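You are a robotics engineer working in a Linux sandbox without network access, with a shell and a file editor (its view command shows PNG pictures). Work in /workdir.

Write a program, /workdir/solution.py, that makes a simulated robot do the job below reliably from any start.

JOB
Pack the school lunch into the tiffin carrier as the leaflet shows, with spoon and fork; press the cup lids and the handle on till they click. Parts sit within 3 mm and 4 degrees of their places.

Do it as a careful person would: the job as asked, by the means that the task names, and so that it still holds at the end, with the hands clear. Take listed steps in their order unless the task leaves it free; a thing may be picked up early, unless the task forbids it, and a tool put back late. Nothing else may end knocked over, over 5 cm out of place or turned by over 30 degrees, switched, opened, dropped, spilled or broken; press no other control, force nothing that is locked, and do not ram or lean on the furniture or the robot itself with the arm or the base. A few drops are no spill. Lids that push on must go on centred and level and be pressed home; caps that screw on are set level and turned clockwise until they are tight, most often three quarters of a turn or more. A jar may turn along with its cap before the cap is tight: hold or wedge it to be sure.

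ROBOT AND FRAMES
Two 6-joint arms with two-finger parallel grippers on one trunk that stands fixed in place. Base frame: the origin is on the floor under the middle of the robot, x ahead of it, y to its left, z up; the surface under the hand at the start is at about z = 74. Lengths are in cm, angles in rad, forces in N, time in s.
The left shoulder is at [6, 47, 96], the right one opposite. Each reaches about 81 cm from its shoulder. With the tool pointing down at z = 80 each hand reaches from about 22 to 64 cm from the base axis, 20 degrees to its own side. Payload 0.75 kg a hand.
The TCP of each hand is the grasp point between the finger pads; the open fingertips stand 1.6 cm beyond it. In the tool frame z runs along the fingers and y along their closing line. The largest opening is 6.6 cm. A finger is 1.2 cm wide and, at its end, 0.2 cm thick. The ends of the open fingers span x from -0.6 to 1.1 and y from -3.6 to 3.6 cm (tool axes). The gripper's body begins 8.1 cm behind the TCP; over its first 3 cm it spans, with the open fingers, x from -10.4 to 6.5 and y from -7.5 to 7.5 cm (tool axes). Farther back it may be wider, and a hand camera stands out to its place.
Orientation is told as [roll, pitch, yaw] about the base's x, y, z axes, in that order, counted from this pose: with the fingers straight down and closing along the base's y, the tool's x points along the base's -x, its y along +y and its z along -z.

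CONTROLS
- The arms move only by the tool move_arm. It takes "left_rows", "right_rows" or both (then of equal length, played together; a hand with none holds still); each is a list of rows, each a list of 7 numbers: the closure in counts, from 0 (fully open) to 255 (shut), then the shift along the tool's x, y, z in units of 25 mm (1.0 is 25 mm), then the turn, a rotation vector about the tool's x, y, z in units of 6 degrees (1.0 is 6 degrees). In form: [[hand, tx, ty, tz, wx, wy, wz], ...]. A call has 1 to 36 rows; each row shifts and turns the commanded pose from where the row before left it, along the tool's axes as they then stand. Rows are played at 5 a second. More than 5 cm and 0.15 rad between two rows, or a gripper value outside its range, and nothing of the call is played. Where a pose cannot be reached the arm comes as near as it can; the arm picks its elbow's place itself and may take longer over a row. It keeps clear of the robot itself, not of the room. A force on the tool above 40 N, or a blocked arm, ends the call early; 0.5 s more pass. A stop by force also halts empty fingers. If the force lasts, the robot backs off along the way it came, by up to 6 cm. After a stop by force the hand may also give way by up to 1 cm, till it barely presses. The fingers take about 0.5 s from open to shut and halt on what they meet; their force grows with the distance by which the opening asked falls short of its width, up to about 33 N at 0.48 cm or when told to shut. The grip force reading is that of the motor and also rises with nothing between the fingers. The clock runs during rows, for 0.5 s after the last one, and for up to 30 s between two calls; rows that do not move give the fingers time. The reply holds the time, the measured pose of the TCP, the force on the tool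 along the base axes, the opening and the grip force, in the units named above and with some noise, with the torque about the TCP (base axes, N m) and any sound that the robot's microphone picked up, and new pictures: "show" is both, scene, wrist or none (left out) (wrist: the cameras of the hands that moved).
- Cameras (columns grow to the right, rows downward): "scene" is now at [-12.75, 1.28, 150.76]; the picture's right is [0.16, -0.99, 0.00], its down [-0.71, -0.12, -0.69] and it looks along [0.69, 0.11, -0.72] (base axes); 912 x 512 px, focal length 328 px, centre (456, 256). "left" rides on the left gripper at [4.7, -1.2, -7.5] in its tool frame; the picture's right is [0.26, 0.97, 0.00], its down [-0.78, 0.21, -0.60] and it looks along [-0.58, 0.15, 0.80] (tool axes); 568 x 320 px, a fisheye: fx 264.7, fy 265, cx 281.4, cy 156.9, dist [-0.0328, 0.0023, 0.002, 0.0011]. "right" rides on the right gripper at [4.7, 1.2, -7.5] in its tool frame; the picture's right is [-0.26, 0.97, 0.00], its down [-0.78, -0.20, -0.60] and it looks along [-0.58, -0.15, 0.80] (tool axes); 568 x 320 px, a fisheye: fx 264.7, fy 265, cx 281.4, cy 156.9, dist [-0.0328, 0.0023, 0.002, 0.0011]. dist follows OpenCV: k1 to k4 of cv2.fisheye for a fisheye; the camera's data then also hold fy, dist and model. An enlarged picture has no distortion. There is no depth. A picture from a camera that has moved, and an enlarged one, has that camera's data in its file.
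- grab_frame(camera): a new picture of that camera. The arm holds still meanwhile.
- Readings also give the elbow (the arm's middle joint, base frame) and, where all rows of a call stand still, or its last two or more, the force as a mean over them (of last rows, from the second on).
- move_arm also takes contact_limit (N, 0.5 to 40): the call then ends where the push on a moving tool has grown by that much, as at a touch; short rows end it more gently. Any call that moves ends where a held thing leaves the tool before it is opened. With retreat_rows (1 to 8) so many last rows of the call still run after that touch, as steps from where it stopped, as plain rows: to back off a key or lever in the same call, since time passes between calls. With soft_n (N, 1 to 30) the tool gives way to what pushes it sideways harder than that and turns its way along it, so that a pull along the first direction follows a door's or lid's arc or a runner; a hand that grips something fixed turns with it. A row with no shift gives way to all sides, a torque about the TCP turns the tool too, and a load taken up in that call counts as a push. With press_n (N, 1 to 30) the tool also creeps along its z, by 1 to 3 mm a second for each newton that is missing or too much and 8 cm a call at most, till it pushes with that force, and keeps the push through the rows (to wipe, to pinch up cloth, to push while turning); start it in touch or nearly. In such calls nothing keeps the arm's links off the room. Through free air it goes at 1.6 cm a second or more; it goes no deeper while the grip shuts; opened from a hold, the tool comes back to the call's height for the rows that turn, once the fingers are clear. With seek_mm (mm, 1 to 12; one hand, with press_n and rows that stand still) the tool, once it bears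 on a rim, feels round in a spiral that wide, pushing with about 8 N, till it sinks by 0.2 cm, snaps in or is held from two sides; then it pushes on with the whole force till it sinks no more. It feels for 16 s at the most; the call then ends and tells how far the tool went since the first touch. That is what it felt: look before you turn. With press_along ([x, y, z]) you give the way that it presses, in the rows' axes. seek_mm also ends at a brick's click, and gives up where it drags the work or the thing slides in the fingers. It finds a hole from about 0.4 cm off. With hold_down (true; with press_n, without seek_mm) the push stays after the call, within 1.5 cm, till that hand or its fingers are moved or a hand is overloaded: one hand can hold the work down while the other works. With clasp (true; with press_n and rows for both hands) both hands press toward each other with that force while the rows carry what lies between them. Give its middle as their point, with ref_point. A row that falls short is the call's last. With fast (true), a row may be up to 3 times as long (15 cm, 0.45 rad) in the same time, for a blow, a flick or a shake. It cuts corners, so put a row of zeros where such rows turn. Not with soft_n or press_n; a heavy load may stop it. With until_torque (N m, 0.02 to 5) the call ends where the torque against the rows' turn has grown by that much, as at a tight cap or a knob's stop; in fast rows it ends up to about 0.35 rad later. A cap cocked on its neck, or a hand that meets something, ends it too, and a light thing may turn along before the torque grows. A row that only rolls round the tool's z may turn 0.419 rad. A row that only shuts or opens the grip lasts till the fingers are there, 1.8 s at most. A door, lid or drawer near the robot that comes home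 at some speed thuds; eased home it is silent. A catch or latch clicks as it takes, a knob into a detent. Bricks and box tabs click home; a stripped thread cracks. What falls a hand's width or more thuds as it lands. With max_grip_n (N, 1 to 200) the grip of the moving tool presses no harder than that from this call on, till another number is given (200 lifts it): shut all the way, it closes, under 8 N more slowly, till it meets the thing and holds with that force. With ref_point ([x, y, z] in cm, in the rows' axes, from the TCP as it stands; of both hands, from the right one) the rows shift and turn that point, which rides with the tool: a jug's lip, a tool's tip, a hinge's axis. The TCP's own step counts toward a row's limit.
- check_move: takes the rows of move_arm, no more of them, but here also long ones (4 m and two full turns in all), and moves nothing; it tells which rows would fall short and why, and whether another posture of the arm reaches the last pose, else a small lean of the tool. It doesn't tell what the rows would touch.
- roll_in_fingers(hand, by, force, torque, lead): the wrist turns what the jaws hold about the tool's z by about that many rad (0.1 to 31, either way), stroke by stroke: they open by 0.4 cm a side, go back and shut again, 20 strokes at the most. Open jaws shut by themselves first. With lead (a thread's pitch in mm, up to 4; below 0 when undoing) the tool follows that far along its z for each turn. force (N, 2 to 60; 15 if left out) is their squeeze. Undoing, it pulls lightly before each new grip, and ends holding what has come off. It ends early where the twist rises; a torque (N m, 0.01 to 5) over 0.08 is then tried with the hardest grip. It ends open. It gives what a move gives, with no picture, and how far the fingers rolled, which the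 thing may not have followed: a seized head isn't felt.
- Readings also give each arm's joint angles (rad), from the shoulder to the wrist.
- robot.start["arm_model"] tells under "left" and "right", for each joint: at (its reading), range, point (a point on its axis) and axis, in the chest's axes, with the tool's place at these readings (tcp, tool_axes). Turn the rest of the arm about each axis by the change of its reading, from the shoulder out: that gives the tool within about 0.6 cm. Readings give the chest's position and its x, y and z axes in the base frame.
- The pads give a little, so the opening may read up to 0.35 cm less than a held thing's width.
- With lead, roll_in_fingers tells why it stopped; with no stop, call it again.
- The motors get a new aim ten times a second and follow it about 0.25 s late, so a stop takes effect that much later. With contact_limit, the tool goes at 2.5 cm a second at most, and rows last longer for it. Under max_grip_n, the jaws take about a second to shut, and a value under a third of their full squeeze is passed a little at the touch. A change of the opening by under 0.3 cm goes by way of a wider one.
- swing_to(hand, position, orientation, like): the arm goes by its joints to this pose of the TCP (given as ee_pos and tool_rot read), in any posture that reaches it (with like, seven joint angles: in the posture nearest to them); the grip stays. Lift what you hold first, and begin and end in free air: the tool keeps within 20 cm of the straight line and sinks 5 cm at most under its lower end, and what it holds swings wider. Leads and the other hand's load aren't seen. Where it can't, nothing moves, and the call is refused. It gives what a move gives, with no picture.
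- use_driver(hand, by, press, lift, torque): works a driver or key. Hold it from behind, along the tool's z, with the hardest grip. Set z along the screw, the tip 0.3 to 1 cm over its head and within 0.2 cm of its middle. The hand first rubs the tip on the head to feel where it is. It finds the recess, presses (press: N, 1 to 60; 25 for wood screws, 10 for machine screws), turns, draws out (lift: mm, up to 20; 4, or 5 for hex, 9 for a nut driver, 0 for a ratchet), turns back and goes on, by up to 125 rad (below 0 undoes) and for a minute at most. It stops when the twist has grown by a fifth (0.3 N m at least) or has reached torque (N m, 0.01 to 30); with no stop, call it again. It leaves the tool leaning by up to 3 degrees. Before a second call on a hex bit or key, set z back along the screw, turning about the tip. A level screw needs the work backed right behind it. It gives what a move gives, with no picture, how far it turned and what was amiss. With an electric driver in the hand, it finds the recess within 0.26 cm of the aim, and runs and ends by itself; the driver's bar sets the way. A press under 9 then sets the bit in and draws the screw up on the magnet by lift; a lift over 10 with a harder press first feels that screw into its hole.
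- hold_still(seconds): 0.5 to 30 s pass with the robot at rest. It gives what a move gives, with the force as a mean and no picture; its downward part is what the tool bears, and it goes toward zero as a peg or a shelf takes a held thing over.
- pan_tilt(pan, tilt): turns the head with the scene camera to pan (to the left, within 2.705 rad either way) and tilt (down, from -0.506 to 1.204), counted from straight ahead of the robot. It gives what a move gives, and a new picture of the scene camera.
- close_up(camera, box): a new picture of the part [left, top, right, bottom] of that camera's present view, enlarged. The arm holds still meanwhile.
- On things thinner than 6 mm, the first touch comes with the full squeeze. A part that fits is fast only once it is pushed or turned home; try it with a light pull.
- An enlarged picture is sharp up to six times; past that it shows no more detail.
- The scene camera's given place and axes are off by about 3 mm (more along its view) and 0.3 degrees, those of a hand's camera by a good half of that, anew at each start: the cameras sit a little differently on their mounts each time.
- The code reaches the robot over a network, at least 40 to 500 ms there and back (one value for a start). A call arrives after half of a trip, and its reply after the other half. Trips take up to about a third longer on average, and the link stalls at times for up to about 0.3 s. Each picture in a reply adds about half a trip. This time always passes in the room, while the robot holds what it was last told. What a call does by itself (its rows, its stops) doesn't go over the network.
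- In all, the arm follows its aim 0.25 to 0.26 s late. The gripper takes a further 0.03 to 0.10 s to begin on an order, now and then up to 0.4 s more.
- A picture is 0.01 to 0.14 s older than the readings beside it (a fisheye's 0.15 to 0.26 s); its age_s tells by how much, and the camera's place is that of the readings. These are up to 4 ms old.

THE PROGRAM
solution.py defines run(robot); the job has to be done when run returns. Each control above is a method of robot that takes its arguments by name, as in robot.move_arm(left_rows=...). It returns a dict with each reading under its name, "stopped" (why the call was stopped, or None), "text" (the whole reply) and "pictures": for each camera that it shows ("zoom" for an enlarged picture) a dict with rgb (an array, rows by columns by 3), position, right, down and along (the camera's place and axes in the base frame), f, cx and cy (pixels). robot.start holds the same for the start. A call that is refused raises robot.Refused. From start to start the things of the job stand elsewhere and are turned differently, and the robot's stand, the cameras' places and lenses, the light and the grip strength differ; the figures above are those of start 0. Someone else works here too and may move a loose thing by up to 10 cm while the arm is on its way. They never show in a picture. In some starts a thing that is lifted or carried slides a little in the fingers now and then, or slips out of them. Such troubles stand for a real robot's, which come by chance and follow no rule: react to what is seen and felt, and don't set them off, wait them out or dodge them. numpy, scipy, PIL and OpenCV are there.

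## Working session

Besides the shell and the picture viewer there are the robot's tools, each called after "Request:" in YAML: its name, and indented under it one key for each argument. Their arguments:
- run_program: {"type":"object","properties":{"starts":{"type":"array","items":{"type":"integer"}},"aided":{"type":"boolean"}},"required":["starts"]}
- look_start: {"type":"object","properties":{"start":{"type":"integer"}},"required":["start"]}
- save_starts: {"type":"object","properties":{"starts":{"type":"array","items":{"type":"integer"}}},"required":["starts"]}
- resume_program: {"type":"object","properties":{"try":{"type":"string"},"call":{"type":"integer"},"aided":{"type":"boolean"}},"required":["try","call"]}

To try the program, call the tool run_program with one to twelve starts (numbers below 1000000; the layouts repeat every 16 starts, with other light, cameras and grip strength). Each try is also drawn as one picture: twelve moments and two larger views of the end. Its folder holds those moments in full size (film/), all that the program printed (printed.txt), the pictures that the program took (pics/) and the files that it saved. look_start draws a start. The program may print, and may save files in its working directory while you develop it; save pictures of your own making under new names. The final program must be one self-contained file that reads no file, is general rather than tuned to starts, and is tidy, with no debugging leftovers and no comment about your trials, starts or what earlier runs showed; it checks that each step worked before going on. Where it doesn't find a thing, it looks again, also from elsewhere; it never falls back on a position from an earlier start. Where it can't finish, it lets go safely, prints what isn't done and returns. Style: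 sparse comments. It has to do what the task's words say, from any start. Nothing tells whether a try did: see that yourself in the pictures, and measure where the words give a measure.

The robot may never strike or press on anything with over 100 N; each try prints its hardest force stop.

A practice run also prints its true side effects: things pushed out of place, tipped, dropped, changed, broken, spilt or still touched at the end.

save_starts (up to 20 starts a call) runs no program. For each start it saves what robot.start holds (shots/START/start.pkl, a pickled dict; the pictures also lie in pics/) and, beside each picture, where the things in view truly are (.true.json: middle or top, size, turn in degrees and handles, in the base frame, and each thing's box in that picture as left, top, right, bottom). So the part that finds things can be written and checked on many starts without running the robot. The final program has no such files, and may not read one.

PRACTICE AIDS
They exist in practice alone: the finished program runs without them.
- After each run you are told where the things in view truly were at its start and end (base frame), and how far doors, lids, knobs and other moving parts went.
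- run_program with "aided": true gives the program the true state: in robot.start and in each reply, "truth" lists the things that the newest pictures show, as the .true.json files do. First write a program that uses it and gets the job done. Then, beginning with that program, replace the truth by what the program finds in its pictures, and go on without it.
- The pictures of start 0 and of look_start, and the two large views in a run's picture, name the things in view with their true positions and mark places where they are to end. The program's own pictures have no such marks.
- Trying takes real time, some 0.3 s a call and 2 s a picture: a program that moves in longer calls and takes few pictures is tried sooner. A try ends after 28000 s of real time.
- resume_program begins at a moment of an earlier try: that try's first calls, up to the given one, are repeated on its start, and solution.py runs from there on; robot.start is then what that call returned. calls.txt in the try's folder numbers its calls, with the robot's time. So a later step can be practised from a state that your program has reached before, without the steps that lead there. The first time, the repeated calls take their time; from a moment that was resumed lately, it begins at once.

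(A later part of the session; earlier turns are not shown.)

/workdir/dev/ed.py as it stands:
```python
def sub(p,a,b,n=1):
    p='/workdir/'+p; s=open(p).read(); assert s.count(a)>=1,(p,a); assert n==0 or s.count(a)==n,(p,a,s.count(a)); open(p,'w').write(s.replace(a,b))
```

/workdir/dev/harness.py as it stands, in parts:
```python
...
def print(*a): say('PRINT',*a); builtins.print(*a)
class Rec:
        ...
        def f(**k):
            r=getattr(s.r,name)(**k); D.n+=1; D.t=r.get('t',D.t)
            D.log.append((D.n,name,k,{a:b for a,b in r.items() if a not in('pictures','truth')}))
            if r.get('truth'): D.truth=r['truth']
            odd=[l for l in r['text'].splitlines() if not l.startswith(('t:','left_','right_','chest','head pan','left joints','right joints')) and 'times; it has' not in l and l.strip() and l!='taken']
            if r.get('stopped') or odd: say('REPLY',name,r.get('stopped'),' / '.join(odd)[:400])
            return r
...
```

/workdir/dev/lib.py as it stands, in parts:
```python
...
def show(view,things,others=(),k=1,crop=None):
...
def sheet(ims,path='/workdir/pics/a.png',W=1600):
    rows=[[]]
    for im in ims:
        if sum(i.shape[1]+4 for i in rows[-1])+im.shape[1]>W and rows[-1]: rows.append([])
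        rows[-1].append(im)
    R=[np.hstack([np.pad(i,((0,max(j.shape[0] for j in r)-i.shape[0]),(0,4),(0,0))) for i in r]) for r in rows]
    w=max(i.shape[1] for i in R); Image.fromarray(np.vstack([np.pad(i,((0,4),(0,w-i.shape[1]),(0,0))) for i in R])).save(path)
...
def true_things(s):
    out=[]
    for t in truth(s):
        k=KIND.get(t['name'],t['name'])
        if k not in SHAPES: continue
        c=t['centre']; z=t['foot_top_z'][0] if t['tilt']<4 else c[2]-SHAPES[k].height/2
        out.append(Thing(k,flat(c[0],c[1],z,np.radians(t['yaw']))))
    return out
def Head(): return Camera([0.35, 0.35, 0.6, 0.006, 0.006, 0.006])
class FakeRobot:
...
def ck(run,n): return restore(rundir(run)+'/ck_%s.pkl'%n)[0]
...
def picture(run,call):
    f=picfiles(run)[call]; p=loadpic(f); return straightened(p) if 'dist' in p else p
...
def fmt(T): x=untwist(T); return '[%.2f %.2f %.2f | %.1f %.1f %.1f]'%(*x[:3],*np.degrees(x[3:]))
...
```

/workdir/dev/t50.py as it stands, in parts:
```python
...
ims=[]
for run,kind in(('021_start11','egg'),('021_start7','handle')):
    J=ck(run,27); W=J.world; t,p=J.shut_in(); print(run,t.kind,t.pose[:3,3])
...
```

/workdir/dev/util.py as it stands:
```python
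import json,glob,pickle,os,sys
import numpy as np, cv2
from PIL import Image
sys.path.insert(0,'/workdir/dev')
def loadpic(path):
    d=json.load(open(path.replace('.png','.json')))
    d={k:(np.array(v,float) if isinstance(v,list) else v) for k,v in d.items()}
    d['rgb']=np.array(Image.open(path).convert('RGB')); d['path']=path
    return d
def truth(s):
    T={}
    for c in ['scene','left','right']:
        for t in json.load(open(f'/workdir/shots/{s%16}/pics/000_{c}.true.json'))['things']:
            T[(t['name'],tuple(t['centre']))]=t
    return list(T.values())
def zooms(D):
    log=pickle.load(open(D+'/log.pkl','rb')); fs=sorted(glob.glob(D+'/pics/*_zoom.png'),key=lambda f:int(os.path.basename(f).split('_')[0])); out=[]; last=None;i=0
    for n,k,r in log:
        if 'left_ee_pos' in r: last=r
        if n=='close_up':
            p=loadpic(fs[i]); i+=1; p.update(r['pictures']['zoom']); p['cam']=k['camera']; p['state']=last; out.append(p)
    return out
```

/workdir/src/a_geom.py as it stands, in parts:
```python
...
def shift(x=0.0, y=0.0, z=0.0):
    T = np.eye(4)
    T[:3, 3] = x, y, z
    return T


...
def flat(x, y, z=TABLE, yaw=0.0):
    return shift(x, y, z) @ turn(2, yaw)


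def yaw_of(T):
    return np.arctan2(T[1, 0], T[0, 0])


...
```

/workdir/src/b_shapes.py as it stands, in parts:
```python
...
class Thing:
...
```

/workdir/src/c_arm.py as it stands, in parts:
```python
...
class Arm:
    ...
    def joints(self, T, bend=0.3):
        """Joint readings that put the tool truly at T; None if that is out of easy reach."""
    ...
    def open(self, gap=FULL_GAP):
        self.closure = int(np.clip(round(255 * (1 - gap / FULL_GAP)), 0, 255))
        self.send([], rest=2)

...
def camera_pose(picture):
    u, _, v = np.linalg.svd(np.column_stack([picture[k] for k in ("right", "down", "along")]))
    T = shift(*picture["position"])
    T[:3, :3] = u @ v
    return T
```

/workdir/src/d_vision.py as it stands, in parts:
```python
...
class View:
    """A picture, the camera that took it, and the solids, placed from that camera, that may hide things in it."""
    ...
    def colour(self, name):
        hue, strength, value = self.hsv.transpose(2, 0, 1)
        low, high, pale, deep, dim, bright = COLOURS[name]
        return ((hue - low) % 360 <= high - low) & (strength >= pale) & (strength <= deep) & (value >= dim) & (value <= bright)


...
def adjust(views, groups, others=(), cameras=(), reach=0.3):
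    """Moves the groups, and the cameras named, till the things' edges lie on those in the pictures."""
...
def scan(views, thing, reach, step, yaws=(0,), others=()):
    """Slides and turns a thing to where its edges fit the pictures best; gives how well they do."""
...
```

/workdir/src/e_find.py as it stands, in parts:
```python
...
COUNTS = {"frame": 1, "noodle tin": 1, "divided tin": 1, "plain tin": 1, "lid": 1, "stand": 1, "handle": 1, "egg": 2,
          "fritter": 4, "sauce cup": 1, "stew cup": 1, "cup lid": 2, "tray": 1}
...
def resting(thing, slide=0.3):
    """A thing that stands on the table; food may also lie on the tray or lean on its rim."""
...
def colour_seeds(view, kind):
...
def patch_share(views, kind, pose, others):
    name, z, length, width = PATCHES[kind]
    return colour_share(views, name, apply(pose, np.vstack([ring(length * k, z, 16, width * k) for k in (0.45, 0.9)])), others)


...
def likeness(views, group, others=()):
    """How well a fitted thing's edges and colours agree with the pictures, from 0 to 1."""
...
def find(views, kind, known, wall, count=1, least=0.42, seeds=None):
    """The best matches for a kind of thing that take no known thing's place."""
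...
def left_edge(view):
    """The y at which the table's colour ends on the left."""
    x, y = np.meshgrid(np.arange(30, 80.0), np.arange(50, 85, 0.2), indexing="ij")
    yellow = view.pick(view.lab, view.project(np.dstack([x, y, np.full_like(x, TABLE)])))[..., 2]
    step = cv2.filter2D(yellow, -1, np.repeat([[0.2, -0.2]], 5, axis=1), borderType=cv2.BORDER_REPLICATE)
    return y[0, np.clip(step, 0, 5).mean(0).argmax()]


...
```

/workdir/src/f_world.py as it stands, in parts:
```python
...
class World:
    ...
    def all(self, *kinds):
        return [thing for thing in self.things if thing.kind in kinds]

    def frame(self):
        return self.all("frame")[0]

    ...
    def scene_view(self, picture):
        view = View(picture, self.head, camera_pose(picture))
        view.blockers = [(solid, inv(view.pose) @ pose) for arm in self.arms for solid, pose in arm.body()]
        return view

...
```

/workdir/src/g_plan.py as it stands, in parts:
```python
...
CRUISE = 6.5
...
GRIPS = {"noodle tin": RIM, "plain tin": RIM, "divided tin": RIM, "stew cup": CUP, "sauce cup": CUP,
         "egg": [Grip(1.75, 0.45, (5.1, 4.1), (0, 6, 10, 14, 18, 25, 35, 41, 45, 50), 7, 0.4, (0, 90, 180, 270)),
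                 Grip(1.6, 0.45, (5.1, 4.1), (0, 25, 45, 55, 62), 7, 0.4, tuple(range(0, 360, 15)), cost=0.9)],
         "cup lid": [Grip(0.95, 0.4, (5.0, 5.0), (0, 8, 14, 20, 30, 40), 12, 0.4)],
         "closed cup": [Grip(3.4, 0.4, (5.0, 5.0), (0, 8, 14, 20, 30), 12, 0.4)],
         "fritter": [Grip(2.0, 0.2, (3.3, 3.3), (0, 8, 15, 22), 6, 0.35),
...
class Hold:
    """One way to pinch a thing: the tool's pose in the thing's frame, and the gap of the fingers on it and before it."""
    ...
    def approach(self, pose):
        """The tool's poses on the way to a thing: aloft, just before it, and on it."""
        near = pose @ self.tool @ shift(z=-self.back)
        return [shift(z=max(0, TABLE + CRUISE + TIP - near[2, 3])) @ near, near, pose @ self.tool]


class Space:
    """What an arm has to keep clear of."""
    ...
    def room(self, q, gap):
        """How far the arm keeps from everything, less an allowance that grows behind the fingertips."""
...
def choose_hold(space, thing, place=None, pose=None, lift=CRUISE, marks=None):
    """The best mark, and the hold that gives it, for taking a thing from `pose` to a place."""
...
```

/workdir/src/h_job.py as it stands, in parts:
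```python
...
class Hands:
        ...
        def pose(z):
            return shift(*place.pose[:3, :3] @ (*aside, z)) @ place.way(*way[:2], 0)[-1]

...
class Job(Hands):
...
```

View /workdir/pics/b.png

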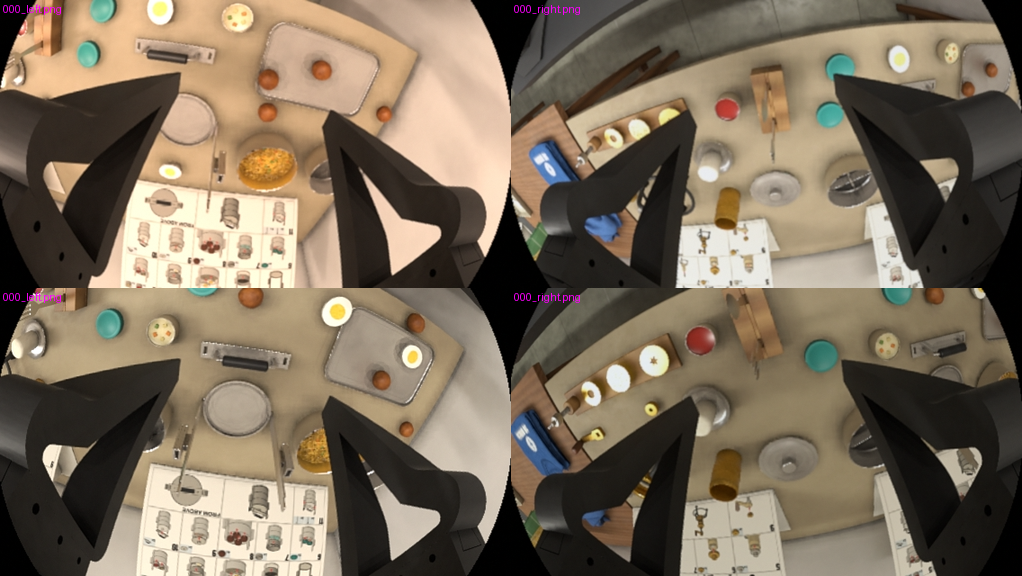

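```bash
cd /workdir; sed -n '1,/^def left_edge/p' src/e_find.py; cat src/d_vision.py
```

```text
# ---------------------------------------------------------------- finding the things

AREA = 22.0, 76.0, -26.0, 70.0
COUNTS = {"frame": 1, "noodle tin": 1, "divided tin": 1, "plain tin": 1, "lid": 1, "stand": 1, "handle": 1, "egg": 2,
          "fritter": 4, "sauce cup": 1, "stew cup": 1, "cup lid": 2, "tray": 1}
# A patch of colour on a thing: its name, height and half sizes.
PATCHES = {"fritter": ("fritter", 1.45, 1.4, 1.4), "egg": ("yolk", 1.9, 1.1, 1.1), "sauce cup": ("sauce", 2.8, 1.7, 1.7),
           "stew cup": ("stew", 2.8, 1.7, 1.7), "cup lid": ("teal", 1.2, 2.1, 2.1), "closed cup": ("teal", 3.7, 2.1, 2.1),
           "noodle tin": ("noodle", 4.5, 3.5, 3.5), "handle": ("black", 4.0, 3.2, 0.6),
           "stand": ("wood", 3.0, 2.0, 5.0), "tray": ("steel", 0.3, 9.0, 6.0)}


def resting(thing, slide=0.3):
    """A thing that stands on the table; food may also lie on the tray or lean on its rim."""
    height, food = thing.pose[2, 3] - TABLE, thing.kind in ("egg", "fritter")
    rise, lean = 0.25 if food or height > 1.2 else 0.03, 0.04 * (thing.kind == "egg")
    likely = np.r_[0, 0, (0.1 * food - height) * (height < 1.2), np.cross(thing.pose[:3, 2], UP) * (lean_of(thing.pose) < 0.5)]
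    spread = [slide, slide, rise, lean, lean, 0.3 * slide * bool(thing.shape.turns)]
    return Loose([thing], spread, shift(*thing.pose[:3, 3]), likely=likely)


def slotted(piece, slot):
    """A spoon or fork that stands in a slot, which sets its turn."""
    off = inv(piece.pose) @ slot
    off = off @ turn(2, piece.shape.askew(yaw_of(off)) - yaw_of(off))
    return Loose([piece], [0.15, 0.15, 0.05, 0.03, 0.03, 0.005], likely=untwist(off))


def seated(thing, entry):
    """A part that has been let go in its place."""
    rise, lean = (0.25, 0.04) if entry.guide else (0.06, 0.03 * (thing.kind == "egg"))
    return Loose([thing], [0.3, 0.3, rise, lean, lean, 0.1 * bool(thing.shape.turns)])


def colour_seeds(view, kind):
    name, z, length, width = PATCHES[kind]
    step = 0.2 if length < 4 else 0.4
    grid = np.stack(np.meshgrid(np.arange(*AREA[:2], step), np.arange(*AREA[2:], step), TABLE + z), -1)[:, :, 0]
    mask, table = (np.float32(view.pick(view.colour(colour) & view.filled, view.project(grid))) for colour in (name, "table"))
    n = int((max(length, width) + 3) / step)
    x, y = np.meshgrid(*[np.arange(-n, n + 1) * step] * 2)
    yaws, fits = np.arange(0, np.pi, 0.2) if length != width else [0], []
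    for yaw in yaws:
        u, v = x * np.cos(yaw) + y * np.sin(yaw), y * np.cos(yaw) - x * np.sin(yaw)
        inner, near, far = (np.hypot(u / (length + k), v / (width + k)) < 1 for k in (0, 1, 2.5))
        fits.append(cv2.filter2D(mask, -1, inner / inner.sum() - (far & ~near) / (far & ~near).sum()))
    on_table = np.minimum(cv2.GaussianBlur(table, (0, 0), (3 + width) / step) / 0.35, 1)
    best = cv2.GaussianBlur(np.max(fits, axis=0), (0, 0), 1.5) * on_table
    best[grid[..., 0] > AREA[1] - 2 * max(0, width - 2.5)] = 0
    top = (best == cv2.dilate(best, np.ones((int(3 / step) | 1,) * 2))) & (best > 0.2)
    seeds = sorted(zip(-best[top], map(tuple, grid[top]), np.argmax(fits, axis=0)[top]))[:COUNTS[kind] + 7]
    turns = (0, np.pi / 2) if kind == "tray" else (0,)
    return [flat(*point[:2], yaw=yaws[i] + more) for _, point, i in seeds[:len(seeds) // len(turns) + 1] for more in turns]


def ring_seeds(view, kind):
    found = []
    for x, y in itertools.product(np.arange(AREA[0] + 7, AREA[1], 7.0), np.arange(AREA[2] + 5, AREA[3], 7.0)):
        thing = Thing("plain tin" if "tin" in kind else "lid", flat(x, y))
        found.append((scan([view], thing, 3.6, 0.4), thing.pose))
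    return [pose for score, pose in sorted(found, key=lambda item: -item[0])[:9] if score > 0]


def colour_share(views, name, points, others=(), unseen=0.5):
    hits = np.concatenate([view.pick(view.colour(name), view.project(points[view.sees(points, others)])) for view in views])
    return hits.mean() if len(hits) > 4 else unseen


def patch_share(views, kind, pose, others):
    name, z, length, width = PATCHES[kind]
    return colour_share(views, name, apply(pose, np.vstack([ring(length * k, z, 16, width * k) for k in (0.45, 0.9)])), others)


def edge_share(views, thing, others, chosen):
    hits = [np.zeros(0)]
    for view in views:
        marks = view.outline(thing, others)
        marks = marks[chosen(marks)]
        if len(marks):
            offsets, strength = view.peaks(*view.normals(thing.pose, marks)[1:], marks[:, 9:], 3)
            hits.append(((strength > 0.3) & (np.abs(offsets) < 1.5)).any(1))
    return np.concatenate(hits).sum() / (sum(map(len, hits)) + 1)


def likeness(views, group, others=()):
    """How well a fitted thing's edges and colours agree with the pictures, from 0 to 1."""
    thing = group.things[0]
    others = [other for other in others if other is not thing]
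    score = 0.5 + group.support / 2 if thing.kind == "tray" else group.support * min(1, group.count / 25)
    length, width = thing.shape.corners.max(0)[:2] + 1
    around = apply(thing.pose, ring(length, 0, 40, width) * (1.15 if thing.kind == "tray" else 1))
    if thing.kind not in ("egg", "fritter") and thing.pose[2, 3] < TABLE + 0.3:
        score *= min(1, 0.3 + colour_share(views, "table", around, [thing, *others]) / 0.6)
    if thing.kind in PATCHES:
        score *= min(1, patch_share(views, thing.kind, thing.pose, others) / (0.35 if thing.kind in ("stew cup", "tray") else 0.6))
    elif "tin" in thing.kind:
        score *= 1 - patch_share(views, "noodle tin", thing.pose, others)
    if thing.kind == "egg":
        score *= min(1, 0.3 + colour_share(views, "white", apply(thing.pose, ring(2.1, 1.9, 24, 1.7)), others) / 0.5)
    if thing.kind == "stew cup":
        wall = apply(thing.pose, np.vstack([ring(2.3, z, 24) for z in (1.0, 1.7, 2.4)]))
        score *= 1 - 0.7 * colour_share(views, "bright", wall, [thing, *others], 0)
    if thing.kind == "divided tin":
        score *= min(1, edge_share(views, thing, others, lambda marks: np.isclose(marks[:, 2], DIVIDER)) / 0.6)
    return score


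def still_there(views, group, others):
    """Whether a known thing's edges show where it is expected, or else its edges and colours together."""
    return group.support > (0.3 if group.things[0].kind in ("stand", "tray") else 0.55) or likeness(views, group, others) > 0.33


def overlap(a, b):
    if "tray" in (a.kind, b.kind) and a.kind != b.kind or apart(a.pose, b.pose) > a.shape.radius + b.shape.radius:
        return False
    if a.pose[2, 3] > TABLE + 2 and (b.shape.radius > 5 or abs(a.pose[2, 3] - b.pose[2, 3]) > 1):
        return False
    return any((one.shape.hull.distance(apply(inv(one.pose), other.dots())) < -0.35).mean() > 0.04
               for one, other in ((a, b), (b, a))) or apart(a.pose, b.pose) < 1.5


def in_line(views, a, b):
    """Whether two things of one kind show at the same spot in all pictures."""
    middles = [thing.pose[:3, 3] + UP * thing.shape.height / 2 for thing in (a, b)]
    return a.kind == b.kind and all(np.linalg.norm(np.cross(unit(middles[0] - view.eye), middles[1] - view.eye)) < 1.2 for view in views)


def find(views, kind, known, wall, count=1, least=0.42, seeds=None):
    """The best matches for a kind of thing that take no known thing's place."""
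    shape, found = SHAPES[kind], []
    turn_step = min(0.3, 0.5 / shape.radius)
    yaws = np.arange(0, 2 * np.pi / shape.turns, turn_step) if shape.turns else np.zeros(1)
    if kind in ("tray", "stand", "handle"):
        yaws = np.arange(-0.35, 0.36, turn_step)
    for view in views:
        for seed in (colour_seeds if kind in PATCHES else ring_seeds)(view, kind) if seeds is None else seeds:
            taken = (np.linalg.norm((seed - other.pose)[:3, 3]) < 1.5 and "tray" not in (kind, other.kind) for other in known)
            if seed[1, 3] > wall or any(taken):
                continue
            thing = Thing(kind, seed)
            scan([view], thing, {"tray": 2.4, "stand": 2.4, "handle": 1.6, "noodle tin": 2.4}.get(kind, 0.8), 0.4, yaws)
            scan([view], thing, 0.45, 0.15, np.linspace(-0.6, 0.6, 5) * turn_step if shape.turns else (0,), known)
            group = resting(thing)
            adjust(views, [group], known, reach=0.15)
            thing.score = likeness(views, group, known) * (thing.dots()[:, 1].max() < wall + 2)
            found.append(thing)
    chosen = []
    for thing in sorted(found, key=lambda thing: -thing.score):
        if thing.score > least and not any(overlap(thing, other) or in_line(views, thing, other) for other in [*known, *chosen]):
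            chosen.append(thing)
    return chosen[:count]


def left_edge(view):


# ---------------------------------------------------------------- vision

TABLE_COLOUR = np.array([165, 152, 128]) / 255
BEARINGS = 8


class Camera:
    """A camera with the shift and turn by which its given place is off."""

    likely = 0

    def __init__(self, spread, gain=None):
        self.spread, self.gain = np.array(spread), gain
        self.errors = np.zeros(6)

    def camera(self, given, errors):
        return given @ twist(errors)


def straightened(picture, f=280.0, size=(840, 480)):
    """A fisheye picture as a pinhole camera would take it."""
    lens = np.array([[picture["f"], 0, picture["cx"]], [0, picture["fy"], picture["cy"]], [0, 0, 1]])
    pinhole = np.array([[f, 0, size[0] / 2], [0, f, size[1] / 2], [0, 0, 1]])
    x, y = cv2.fisheye.initUndistortRectifyMap(lens, np.array(picture["dist"], float), np.eye(3), pinhole, size, cv2.CV_32F)
    rgb = cv2.remap(picture["rgb"], x, y, cv2.INTER_CUBIC, borderMode=cv2.BORDER_REPLICATE)
    filled = (y > 2) & (y < len(picture["rgb"]) - 3)
    return {**picture, "rgb": rgb, "filled": filled, "f": f, "cx": size[0] / 2 + 0.5, "cy": size[1] / 2 + 0.5}


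class View:
    """A picture, the camera that took it, and the solids, placed from that camera, that may hide things in it."""

    def __init__(self, picture, owner, state, blockers=()):
        self.owner, self.state, self.blockers = owner, state, list(blockers)
        self.f, self.centre = picture["f"], np.array([picture["cx"], picture["cy"]]) - 0.5
        self.size = np.array(picture["rgb"].shape[1::-1])
        self.filled = np.pad(picture.get("filled", np.ones(self.size[::-1], bool))[4:-4, 4:-4], 4)
        self.update()
        rgb = picture["rgb"].astype(np.float32) / 255
        if owner.gain is None:
            owner.gain = (TABLE_COLOUR / self.table_colour(rgb)).astype(np.float32)
        rgb = cv2.GaussianBlur(rgb * owner.gain, (0, 0), 0.7)
        self.hsv = cv2.cvtColor(rgb, cv2.COLOR_RGB2HSV)
        self.lab = cv2.cvtColor(np.clip(rgb * 0.85, 0, 1), cv2.COLOR_RGB2Lab)

    def update(self):
        self.pose = self.owner.camera(self.state, self.owner.errors)
        self.eye = self.pose[:3, 3]

    def table_colour(self, rgb):
        grid = np.stack(np.meshgrid(np.arange(30, 66.0), np.arange(-15, 58.0), TABLE), -1).reshape(-1, 3)
        grid = grid[self.sees(grid)]
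        return np.median(self.pick(rgb, self.project(grid)), axis=0)

    def depth(self, points):
        return (points - self.eye) @ self.pose[:3, 2]

    def project(self, points):
        local = (points - self.eye) @ self.pose[:3, :3]
        return self.centre + self.f * local[..., :2] / np.maximum(local[..., 2:], 0.1)

    def onto(self, pixels, z):
        rays = np.column_stack([(np.atleast_2d(pixels) - self.centre) / self.f, np.ones(len(np.atleast_2d(pixels)))])
        rays = rays @ self.pose[:3, :3].T
        return self.eye + rays * ((z - self.eye[2]) / np.minimum(rays[:, 2:], -1e-3))

    def pick(self, image, pixels):
        at = np.clip(np.rint(pixels).astype(int), 0, self.size - 1)
        return image[at[..., 1], at[..., 0]]

    def sees(self, points, things=(), own=None):
        seen = (self.depth(points) > 2) & self.pick(self.filled, self.project(points))
        solids = [(solid, self.pose @ pose, 0.1) for solid, pose in self.blockers]
        for thing in things:
            rays, to = unit(points - self.eye), thing.pose[:3, 3] + thing.pose[:3, 2] * thing.shape.height / 2 - self.eye
            if (np.linalg.norm(np.cross(rays, to), axis=1) < np.hypot(thing.shape.radius, thing.shape.height / 2)).any():
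                solids.append((thing.shape.solid, thing.pose, -0.04 if thing is own or thing.packed else 0.05))
        for solid, pose, grown in solids:
            if seen.any():
                back = inv(pose)
                seen[seen] = ~solid.hides(apply(back, points[seen]), apply(back, self.eye), grown)
        return seen

    def outline(self, thing, things=()):
        """The edges of a thing that should show: point, direction, outward side and tone, in its own frame."""
        shape = thing.shape
        rays = unit(shape.skins[:, :3] - apply(inv(thing.pose), self.eye))
        rim = np.abs((rays * shape.skins[:, 3:6]).sum(1)) < 0.04
        skin = shape.skins[rim]
        marks = np.vstack([shape.edges, np.hstack([skin[:, :3], unit(np.cross(skin[:, 3:6], rays[rim])), skin[:, 3:]])])
        return marks[self.sees(apply(thing.pose, marks[:, :3]), {thing, *things}, thing)]

    def normals(self, pose, marks):
        points = apply(pose, marks[:, :3])
        pixels = self.project(points)
        along = unit(self.project(points + 0.01 * marks[:, 3:6] @ pose[:3, :3].T) - pixels)
        across = along[:, ::-1] * [1, -1]
        out = self.project(points + 0.01 * marks[:, 6:9] @ pose[:3, :3].T) - pixels
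        return points, pixels, across * np.where((across * out).sum(1, keepdims=True) < 0, -1, 1)

    def peaks(self, pixels, across, tones, reach):
        """Edges that cross the normal through each pixel: their offsets and strengths (0 to 1)."""
        offsets = np.arange(-reach - 1.5, reach + 1.6, 0.5)
        track = pixels[:, None] + across[:, None] * offsets[:, None]
        aside = across[:, None, ::-1] * [1, -1]
        rows = [cv2.remap(self.lab, (track + k * aside).astype(np.float32), None, cv2.INTER_LINEAR,
                          borderMode=cv2.BORDER_REPLICATE) for k in (-1.5, 0, 1.5)]
        mean = sum(rows) / 3
        slope = (mean[:, :-4] - mean[:, 4:]) / 2
        power = np.where(tones.any(1)[:, None], (slope * tones[:, None]).sum(2), np.linalg.norm(slope, axis=2))
        a, b, c = power[:, :-2], power[:, 1:-1], power[:, 2:]
        skew = np.linalg.norm(rows[0] - rows[2], axis=2)[:, 3:-3] / 3
        clear = np.maximum(b - skew - 0.3, 0) * (b > a) * (b >= c)
        return offsets[3:-3] + np.clip(0.25 * (a - c) / np.minimum(a - 2 * b + c, -1e-6), -0.5, 0.5), clear / (clear + 1.5)

    @functools.lru_cache(16)
    def edge_maps(self, slack):
        """For each bearing of an edge's normal, how much more edge there is near a pixel than round about (per cent)."""
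        dx, dy = (cv2.Sobel(self.lab, cv2.CV_32F, i, 1 - i) / 8 for i in (1, 0))
        xx, xy, yy = (cv2.GaussianBlur((a * b).sum(2), (0, 0), 1.2) for a, b in ((dx, dx), (dx, dy), (dy, dy)))
        maps = []
        for angle in np.arange(BEARINGS, dtype=np.float32) * np.float32(np.pi / BEARINGS):
            across = np.cos(angle) ** 2 * xx + np.sin(2 * angle) * xy + np.sin(angle) ** 2 * yy
            clear = np.maximum(np.sqrt(np.abs(across)) - 1.6 * np.sqrt(np.abs(xx + yy - across)) - 0.1, 0)
            near = cv2.dilate(clear / (clear + 1), cv2.getStructuringElement(cv2.MORPH_ELLIPSE, (slack | 1,) * 2))
            near = cv2.GaussianBlur(near, (0, 0), slack / 2)
            maps.append(np.rint(100 * (near - 0.6 * cv2.blur(near, (6 * slack + 9,) * 2)) * self.filled).astype(np.int8))
        return np.dstack(maps)

    def match(self, pixels, across, slack):
        """The mean edge value for each set of pixels."""
        bearing = np.rint(np.arctan2(across[:, 1], across[:, 0]) / np.pi * BEARINGS).astype(int) % BEARINGS
        x, y = np.moveaxis(np.clip(np.rint(pixels).astype(int), 0, self.size - 1), -1, 0)
        return self.edge_maps(int(np.clip(round(slack), 1, 12)))[y, x, bearing].mean(-1) / 100

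    def colour(self, name):
        hue, strength, value = self.hsv.transpose(2, 0, 1)
        low, high, pale, deep, dim, bright = COLOURS[name]
        return ((hue - low) % 360 <= high - low) & (strength >= pale) & (strength <= deep) & (value >= dim) & (value <= bright)


# Ranges of hue, saturation and value, with the table's colour made the same in all pictures.
COLOURS = {"fritter": (5, 33, 0.52, 1, 0.15, 0.9), "yolk": (38, 62, 0.45, 1, 0.6, 9), "sauce": (340, 371, 0.4, 1, 0.25, 9),
           "teal": (150, 205, 0.25, 1, 0.15, 9), "black": (0, 360, 0, 0.45, 0, 0.36), "wood": (15, 37, 0.36, 0.75, 0.25, 9),
           "stew": (38, 75, 0.12, 0.45, 0.9, 9), "noodle": (25, 60, 0.5, 1, 0.2, 9), "white": (0, 360, 0, 0.16, 0.68, 9),
           "steel": (0, 360, 0, 0.155, 0.3, 9), "bright": (0, 360, 0, 1, 0.72, 9), "table": (27, 51, 0.16, 0.36, 0.25, 0.9)}


class Loose:
    """Things that move as one in a fit, by a shift and turn about `pivot` that lies within about `spread` of `likely`."""

    def __init__(self, things, spread, pivot=None, riders=(), likely=0):
        self.things, self.spread, self.likely = things, np.maximum(spread, 1e-5), likely
        self.pivot = things[0].pose if pivot is None else pivot
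        self.homes = {thing: thing.pose for thing in (*things, *riders)}
        self.errors = np.zeros(6)
        self.support, self.count, self.doubt = 0.0, 0, self.spread

    def update(self):
        moved = self.pivot @ twist(self.errors) @ inv(self.pivot)
        for thing, home in self.homes.items():
            thing.pose = moved @ home

    def undo(self):
        self.errors = np.zeros(6)
        self.update()


def adjust(views, groups, others=(), cameras=(), reach=0.3):
    """Moves the groups, and the cameras named, till the things' edges lie on those in the pictures."""
    unknowns = [*groups, *cameras]
    ends = np.cumsum([0] + [len(unknown.spread) for unknown in unknowns])
    slots = {unknown: slice(a, b) for unknown, a, b in zip(unknowns, ends, ends[1:])}
    spread = np.concatenate([unknown.spread for unknown in unknowns])
    everything = {*others, *(thing for group in groups for thing in group.things)}
    widths = [*np.geomspace(max(reach, 0.05), 0.04, 3 + int(reach * 12)), 0.03, 0.03]
    for round_, width in enumerate(widths):
        if round_ in (0, len(widths) - 3):
            sights = [(view, group, thing, view.outline(thing, everything))
                      for view in views for group in groups for thing in group.things]
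        levers = {view: camera_levers(view) for view in views if view.owner in cameras}
        normal = np.diag(spread ** -2.0)
        pull = np.concatenate([unknown.likely - unknown.errors for unknown in unknowns]) / spread ** 2
        tally = {group: np.zeros(2) for group in groups}
        for view, group, thing, marks in sights:
            if len(marks) < 4:
                continue
            points, pixels, across = view.normals(thing.pose, marks)
            depth = np.maximum(view.depth(points), 1)
            scale = view.f / depth
            blur = np.clip(width * scale, 0.8, 14)
            offsets, strength = view.peaks(pixels, across, marks[:, 9:], np.ceil(2.5 * blur.max()))
            weights = strength * np.exp(-0.5 * (offsets / blur[:, None]) ** 2)
            total = weights.sum(1)
            target = (weights * offsets).sum(1) / (total + 1e-9)
            trust = total / (total + 0.25) / (0.3 + (0.025 * scale) ** 2 + 0.1 * blur ** 2) / 3
            tally[group] += (((strength > 0.2) & (np.abs(offsets) < np.maximum(1.1, 0.06 * scale)[:, None])).any(1).sum(), len(marks))
            slope = np.column_stack([across * scale[:, None], -((pixels - view.centre) * across).sum(1) / depth])
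            slope = slope @ view.pose[:3, :3].T
            rows = np.zeros((len(marks), len(spread)))
            about = group.pivot @ shift(*group.errors[:3])
            rows[:, slots[group]] = np.hstack([slope @ about[:3, :3], np.cross(points - about[:3, 3], slope) @ about[:3, :3]])
            if view in levers:
                rows[:, slots[view.owner]] = -np.hstack([slope, np.cross(points - view.eye, slope)]) @ levers[view]
            normal += rows.T @ (rows * trust[:, None])
            pull += rows.T @ (target * trust)
        step = np.linalg.solve(normal, pull)
        for unknown in unknowns:
            unknown.errors = unknown.errors + step[slots[unknown]]
        for item in [*groups, *views]:
            item.update()
    doubt = np.sqrt(np.diag(np.linalg.inv(normal)))
    for group in groups:
        group.count, group.doubt = tally[group][1], doubt[slots[group]]
        group.support = tally[group][0] / max(group.count, 1)


def camera_levers(view):
    """How each unknown of a camera shifts and turns it."""
    errors = view.owner.errors
    nudged = [view.owner.camera(view.state, errors + 1e-4 * unit_step) for unit_step in np.eye(len(errors))]
    turns = [T[:3, :3] @ view.pose[:3, :3].T for T in nudged]
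    return np.array([[*(T[:3, 3] - view.eye), R[2, 1], R[0, 2], R[1, 0]] for T, R in zip(nudged, turns)]).T / 1e-4


def scan(views, thing, reach, step, yaws=(0,), others=()):
    """Slides and turns a thing to where its edges fit the pictures best; gives how well they do."""
    steps = np.arange(-round(reach / step), round(reach / step) + 1) * step
    moves = np.stack(np.meshgrid(steps, steps, 0), -1).reshape(-1, 3)
    home, best = thing.pose, (-1, thing.pose)
    for yaw in yaws:
        thing.pose = home @ turn(2, yaw)
        scores, count = np.zeros(len(moves)), 0
        for view in views:
            marks = view.outline(thing, others)
            if len(marks) >= 10:
                points, _, across = view.normals(thing.pose, marks[::len(marks) // 110 + 1])
                slack = 1.2 * step * view.f / view.depth(home[:3, 3])
                scores += view.match(view.project(points + moves[:, None]), across, slack) * len(marks)
                count += len(marks)
        if count and scores.max() / (count + 10) > best[0]:
            best = scores.max() / (count + 10), shift(*moves[scores.argmax()]) @ thing.pose
    thing.pose = best[1]
    return best[0]


def aim_roughly(view, things, reach):
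    """Points of the things, and where the picture shows them if its camera is turned by up to `reach`."""
    marks = [view.normals(thing.pose, view.outline(thing, things)) for thing in things]
    points, across = (np.vstack([mark[i] for mark in marks]) for i in (0, 2))
    points, across = points[::len(points) // 300 + 1], across[::len(points) // 300 + 1]
    local, best = apply(inv(view.pose), points), np.zeros(3)
    for span in (reach, reach / 5):
        steps = np.linspace(-span, span, 21)
        turns = best + np.stack(np.meshgrid(steps, steps, steps[2::4] * 0.8), -1).reshape(-1, 3)
        rays = local @ Rotation.from_rotvec(turns).as_matrix()
        pixels = view.centre + view.f * rays[..., :2] / rays[..., 2:]
        scores = view.match(pixels, across, max(3, span * view.f / 6))
        best = turns[scores.argmax()]
    return points[::10], pixels[scores.argmax()][::10]


def calibrate_roughly(arm, views, things):
    for reach in (0.16, 0.06):
        matches = [aim_roughly(view, things, reach) for view in views]

        def misfit(errors):
            arm.errors = errors * arm.spread
            misses = []
            for view, (points, pixels) in zip(views, matches):
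                view.update()
                miss = (view.project(points) - pixels).ravel() / 4
                misses.append(miss / (1 + np.mean(miss ** 2)) ** 0.4)
            return np.concatenate([errors, *misses])
        misfit(least_squares(misfit, arm.errors / arm.spread, max_nfev=30).x)
```

```bash
cd /workdir/dev; export OMP_NUM_THREADS=1 OPENBLAS_NUM_THREADS=1; cat > t51.py <<'EOF'
from lib import *
run='021_start7'; J=ck(run,27); W=J.world
p=picture(run,4); H=Head(); H.gain=W.head.gain; v=View(p,H,camera_pose(p))
known=[t for t in W.things if t.kind!='tray']
ims=[]
for seed in colour_seeds(v,'tray'):
    t=Thing('tray',seed); yaws=np.arange(-0.35,0.36,0.5/12)
    s1=scan([v],t,2.4,.4,yaws); s2=scan([v],t,.45,.15,np.linspace(-.6,.6,5)*.5/12,known); g=resting(t); adjust([v],[g],known,reach=.15)
    print(seed[:2,3],np.degrees(yaw_of(seed)).round(),t.pose[:2,3],np.degrees(yaw_of(t.pose)).round(),'%.2f %.2f sup %.2f patch %.2f like %.2f'%(s1,s2,g.support,patch_share([v],'tray',t.pose,known),likeness([v],g,known)))
im=show(v,W.all('tray'),known); m=np.repeat(np.uint8(v.colour('steel'))[...,None]*255,3,2)
sheet([im[:,:500],m[:,:500],np.repeat(np.uint8(v.colour('table'))[...,None]*255,3,2)[:,:500]])
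EOF
python3 t51.py
```

```text
[ 61.2 -11.6] 11.0 [ 59.06 -13.41] -11.0 0.10 0.12 sup 0.11 patch 0.00 like 0.00
[ 61.2 -11.6] 101.0 [ 62.48 -11.15] 86.0 0.26 0.22 sup 0.35 patch 0.00 like 0.00
[38.  40.4] 138.0 [36.49 40.  ] 116.0 0.16 0.11 sup 0.14 patch 0.73 like 0.57
[38.  40.4] -132.0 [35.12 38.28] -155.0 0.15 0.13 sup 0.18 patch 0.62 like 0.59
[37.6 50. ] 34.0 [34.73 47.61] 25.0 0.14 0.13 sup 0.25 patch 0.60 like 0.63
[37.6 50. ] 124.0 [37.04 52.9 ] 104.0 0.18 0.16 sup 0.26 patch 0.52 like 0.63
[51.6 22.4] 0.0 [53.59 23.82] 3.0 0.18 0.14 sup 0.25 patch 0.69 like 0.62
[51.6 22.4] 90.0 [53.56 21.34] 102.0 0.20 0.14 sup 0.20 patch 0.63 like 0.60
[55.6 22.4] 138.0 [56.78 22.14] 120.0 0.16 0.07 sup 0.21 patch 0.59 like 0.60
[55.6 22.4] -132.0 [52.7  22.41] -111.0 0.13 0.08 sup 0.21 patch 0.68 like 0.61
```

View /workdir/pics/a.png

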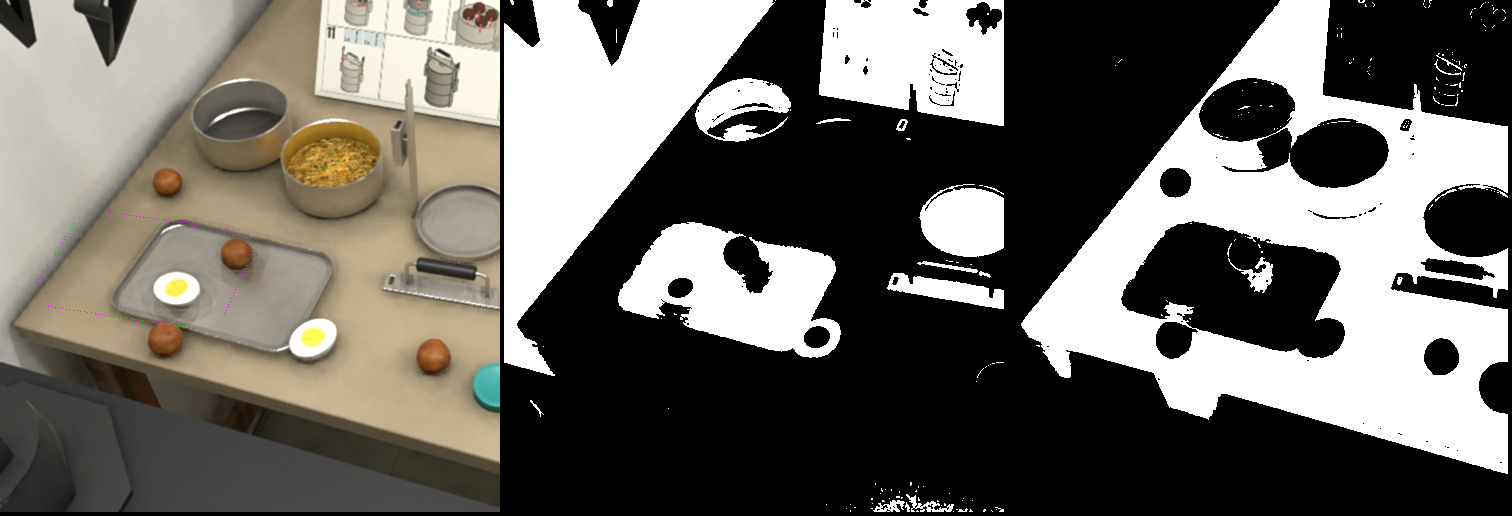

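```bash
cd /workdir/dev; export OMP_NUM_THREADS=1 OPENBLAS_NUM_THREADS=1; cat > /tmp/e1.py <<'EOF'
from ed import sub
sub('src/e_find.py','''    n = int((max(length, width) + 3) / step)
''','''    if kind == "tray":
        mask = 1 - table
    n = int((max(length, width) + 3) / step)
''')
sub('src/e_find.py','''    score = 0.5 + group.support / 2 if thing.kind == "tray" else group.support * min(1, group.count / 25)
''','''    score = 0.2 * (thing.kind == "tray") + group.support * min(1, group.count / 25)
''')
EOF
PYTHONPATH=. python3 /tmp/e1.py; cat util.py; ls ../shots ../shots/3 ../shots/3/pics; cat > t51.py <<'EOF'
from lib import *
for run in sorted(os.listdir('/workdir/runs')):
    if not glob.glob(f'/workdir/runs/{run}/pics/*.png'): continue
    n=min(int(f.split('_')[-1][:-4]) for f in glob.glob(f'/workdir/runs/{run}/ck_*'))
    try: J=ck(run,n)
    except Exception as e: print(run,e); continue
    W=J.world; p=picture(run,4); H=Head(); H.gain=W.head.gain; v=View(p,H,camera_pose(p))
    known=[t for t in W.things if t.kind!='tray']
    print(run,[(t.pose[:2,3],np.degrees(yaw_of(t.pose)).round(),round(t.score,2)) for t in find([v],'tray',known,W.wall,1,.2)],W.all('tray')[0].pose[:2,3])
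for s in range(16):
    J=Job(FakeRobot(pickle.load(open(f'/workdir/shots/{s}/start.pkl','rb')))); W=J.world
    v=W.scene_view(J.link.now['pictures']['scene']); known=true_things(s)
    print(s,[(t.pose[:2,3],np.degrees(yaw_of(t.pose)).round(),round(t.score,2)) for t in find([v],'tray',known,left_edge(v),1,.2)])
EOF
python3 t51.py
```

```text
import json,glob,pickle,os,sys
import numpy as np, cv2
from PIL import Image
sys.path.insert(0,'/workdir/dev')
def loadpic(path):
    d=json.load(open(path.replace('.png','.json')))
    d={k:(np.array(v,float) if isinstance(v,list) else v) for k,v in d.items()}
    d['rgb']=np.array(Image.open(path).convert('RGB')); d['path']=path
    return d
def truth(s):
    T={}
    for c in ['scene','left','right']:
        for t in json.load(open(f'/workdir/shots/{s%16}/pics/000_{c}.true.json'))['things']:
            T[(t['name'],tuple(t['centre']))]=t
    return list(T.values())
def zooms(D):
    log=pickle.load(open(D+'/log.pkl','rb')); fs=sorted(glob.glob(D+'/pics/*_zoom.png'),key=lambda f:int(os.path.basename(f).split('_')[0])); out=[]; last=None;i=0
    for n,k,r in log:
        if 'left_ee_pos' in r: last=r
        if n=='close_up':
            p=loadpic(fs[i]); i+=1; p.update(r['pictures']['zoom']); p['cam']=k['camera']; p['state']=last; out.append(p)
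    return out
../shots:
0
1
10
11
12
13
14
15
2
3
4
5
6
7
8
9

../shots/3:
pics
start.pkl

../shots/3/pics:
000_left.json
000_left.png
000_left.true.json
000_right.json
000_right.png
000_right.true.json
000_scene.json
000_scene.png
000_scene.true.jsonTraceback (most recent call last):
  File "/workdir/dev/t51.py", line 4, in <module>
    n=min(int(f.split('_')[-1][:-4]) for f in glob.glob(f'/workdir/runs/{run}/ck_*'))
ValueError: min() iterable argument is empty
```

```bash
cd /workdir/dev; export OMP_NUM_THREADS=1 OPENBLAS_NUM_THREADS=1; sed -i 's/    if not glob.glob(f.\/workdir\/runs\/{run}\/pics\/\*.png.): continue/    if run<"019": continue/' t51.py; python3 t51.py
```

```text
Traceback (most recent call last):
  File "/workdir/dev/t51.py", line 9, in <module>
    print(run,[(t.pose[:2,3],np.degrees(yaw_of(t.pose)).round(),round(t.score,2)) for t in find([v],'tray',known,W.wall,1,.2)],W.all('tray')[0].pose[:2,3])
                                                                                                                 ^^^^^^
AttributeError: 'World' object has no attribute 'wall'. Did you mean: 'all'?
```

```bash
cd /workdir/dev; export OMP_NUM_THREADS=1 OPENBLAS_NUM_THREADS=1; sed -i 's/run<"019"/run<"020"/' t51.py; python3 t51.py; rm -rf ../runs/01[0-8]_*/f*.pkl
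```

```text
020_start0 [(array([ 23.81, -28.7 ]), np.float64(92.0), np.float64(0.74))] [37.5  44.79]
020_start5 [(array([ 24.27, -26.55]), np.float64(92.0), np.float64(0.63))] [37.84 49.68]
020_start8 [(array([40.14, 40.85]), np.float64(-1.0), np.float64(0.59))] [41.01 41.54]
021_start0 [(array([37.41, 43.67]), np.float64(-90.0), np.float64(0.89))] [37.54 44.78]
021_start11 [(array([42.01, 45.5 ]), np.float64(90.0), np.float64(0.84))] [43.12 44.97]
021_start7 [(array([61.13, 42.28]), np.float64(111.0), np.float64(0.72))] [37.7 54.1]
0 [(array([37.58, 42.62]), np.float64(90.0), np.float64(0.96))]
1 [(array([37.95, 47.71]), np.float64(90.0), np.float64(0.82))]
2 [(array([37.53, 43.68]), np.float64(-90.0), np.float64(0.95))]
3 [(array([37.69, 44.72]), np.float64(-95.0), np.float64(1.05))]
4 [(array([38.  , 40.13]), np.float64(98.0), np.float64(0.79))]
5 [(array([38.03, 49.36]), np.float64(90.0), np.float64(1.12))]
6 [(array([37.68, 44.15]), np.float64(92.0), np.float64(1.1))]
7 [(array([38.28, 52.24]), np.float64(90.0), np.float64(0.84))]
8 [(array([36.67, 44.25]), np.float64(85.0), np.float64(0.94))]
9 [(array([37.76, 45.17]), np.float64(87.0), np.float64(1.05))]
10 [(array([36.55, 42.69]), np.float64(91.0), np.float64(0.86))]
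11 [(array([42.54, 44.74]), np.float64(89.0), np.float64(1.11))]
12 [(array([37.32, 44.67]), np.float64(86.0), np.float64(1.09))]
13 [(array([37.72, 47.18]), np.float64(95.0), np.float64(0.77))]
14 [(array([37.84, 41.07]), np.float64(90.0), np.float64(0.88))]
15 [(array([37.83, 46.63]), np.float64(96.0), np.float64(1.0))]
```

```bash
cd /workdir/dev; export OMP_NUM_THREADS=1 OPENBLAS_NUM_THREADS=1; cat > /tmp/e1.py <<'EOF'
from ed import sub
sub('src/e_find.py','''    if kind == "tray":
        mask = 1 - table
''','''    mask, norm, count = (mask - table, np.inf, 1) if kind == "tray" else (mask, 2, COUNTS[kind] + 7)
''')
sub('src/e_find.py','''    score = 0.2 * (thing.kind == "tray") + group.support * min(1, group.count / 25)
''','''    score = 0.5 + group.support / 2 if thing.kind == "tray" else group.support * min(1, group.count / 25)
''')
sub('src/e_find.py','''(np.hypot(u / (length + k), v / (width + k)) < 1 for k in (0, 1, 2.5))''','''(np.linalg.norm([u / (length + k), v / (width + k)], norm, axis=0) < 1 for k in (0, 1, 2.5))''')
sub('src/e_find.py','''[:COUNTS[kind] + 7]
    turns = (0, np.pi / 2) if kind == "tray" else (0,)
    return [flat(*point[:2], yaw=yaws[i] + more) for _, point, i in seeds[:len(seeds) // len(turns) + 1] for more in turns]
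''','''[:count]
    return [flat(*point[:2], yaw=yaws[i]) for _, point, i in seeds]
''')
sub('src/e_find.py','''"tray": ("steel", 0.3, 9.0, 6.0)''','''"tray": ("steel", 0.3, 10.0, 6.3)''')
sub('src/e_find.py','''{"tray": 2.4, "stand": 2.4,''','''{"tray": 1.2, "stand": 2.4,''')
EOF
PYTHONPATH=. python3 /tmp/e1.py; python3 t51.py
```

```text
020_start0 [(array([37.41, 44.67]), np.float64(90.0), np.float64(0.95))] [37.5  44.79]
020_start5 [(array([37.83, 49.58]), np.float64(90.0), np.float64(0.97))] [37.84 49.68]
020_start8 [(array([36.99, 44.6 ]), np.float64(89.0), np.float64(0.86))] [41.01 41.54]
021_start0 [(array([37.42, 44.64]), np.float64(90.0), np.float64(0.97))] [37.54 44.78]
021_start11 [(array([42.93, 44.47]), np.float64(90.0), np.float64(0.98))] [43.12 44.97]
021_start7 [(array([38.36, 44.69]), np.float64(90.0), np.float64(0.96))] [37.7 54.1]
0 [(array([37.57, 44.79]), np.float64(90.0), np.float64(0.96))]
1 [(array([37.99, 44.98]), np.float64(90.0), np.float64(0.93))]
2 [(array([37.55, 45.69]), np.float64(90.0), np.float64(1.0))]
3 [(array([38.02, 44.47]), np.float64(89.0), np.float64(0.96))]
4 [(array([37.48, 44.94]), np.float64(90.0), np.float64(0.98))]
5 [(array([37.77, 49.98]), np.float64(87.0), np.float64(0.92))]
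6 [(array([37.64, 44.45]), np.float64(90.0), np.float64(1.0))]
7 [(array([38.31, 44.91]), np.float64(90.0), np.float64(0.99))]
8 [(array([36.25, 44.  ]), np.float64(90.0), np.float64(0.9))]
9 [(array([38.01, 45.07]), np.float64(90.0), np.float64(1.0))]
10 [(array([36.49, 44.79]), np.float64(90.0), np.float64(0.97))]
11 [(array([42.48, 44.74]), np.float64(89.0), np.float64(0.91))]
12 [(array([37.49, 44.49]), np.float64(93.0), np.float64(0.96))]
13 [(array([37.76, 45.42]), np.float64(91.0), np.float64(0.9))]
14 [(array([37.79, 44.74]), np.float64(91.0), np.float64(0.96))]
15 [(array([37.98, 45.99]), np.float64(93.0), np.float64(0.9))]
```

```bash
cd /workdir/dev; export OMP_NUM_THREADS=1 OPENBLAS_NUM_THREADS=1; cat > t52.py <<'EOF'
from lib import *
J=ck('021_start11',27); W=J.world; t=[e for e in W.all('egg') if e.pose[0,3]>65][0]
print(J.left.upper,J.left.fore,J.left.hand,fmt(t.pose))
for a in J.arms:
  S=Space(W,a,[t]); S2=Space(W,a,[t,W.frame()])
  print(a.side,'no frame',choose_hold(S2,t)[0])
  g=GRIPS['egg'][1]
  for lean in (35,45,55,62,70,-35,-45,-55,-62,-70):
    o=[]
    for ang in range(0,360,5):
        h=Hold(g,lean,ang,1.8); st=h.approach(t.pose)[::-1]+[shift(z=CRUISE)@t.pose@h.tool]
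        qs=[a.joints(T) for T in st]
        if any(q is None for q in qs): continue
        r=[S.room(q,h.wide) for q in qs]
        if min(r)>-1: o.append('%d:%.1f(%d)'%(ang,min(r),np.argmin(r)))
    print(lean,' '.join(o))
EOF
python3 t52.py
```

```text
30.5829249745671 29.994082749769163 19.974218382705242 [70.98 20.84 73.97 | 2.3 0.8 -70.1]
left no frame -1.4555049996354865
35 235:-0.1(0) 240:0.3(2)
45 235:-0.9(1) 240:-0.8(1) 245:-0.6(2)
55 
62 
70 
-35 50:-0.7(0) 55:-0.1(0)
-45 50:-0.9(0) 55:-0.7(1) 60:-0.5(1) 65:-0.5(0)
-55 70:-0.9(1)
-62 
-70 
right no frame -inf
35 
45 
55 
62 
70 
-35 
-45 
-55 
-62 
-70 
```

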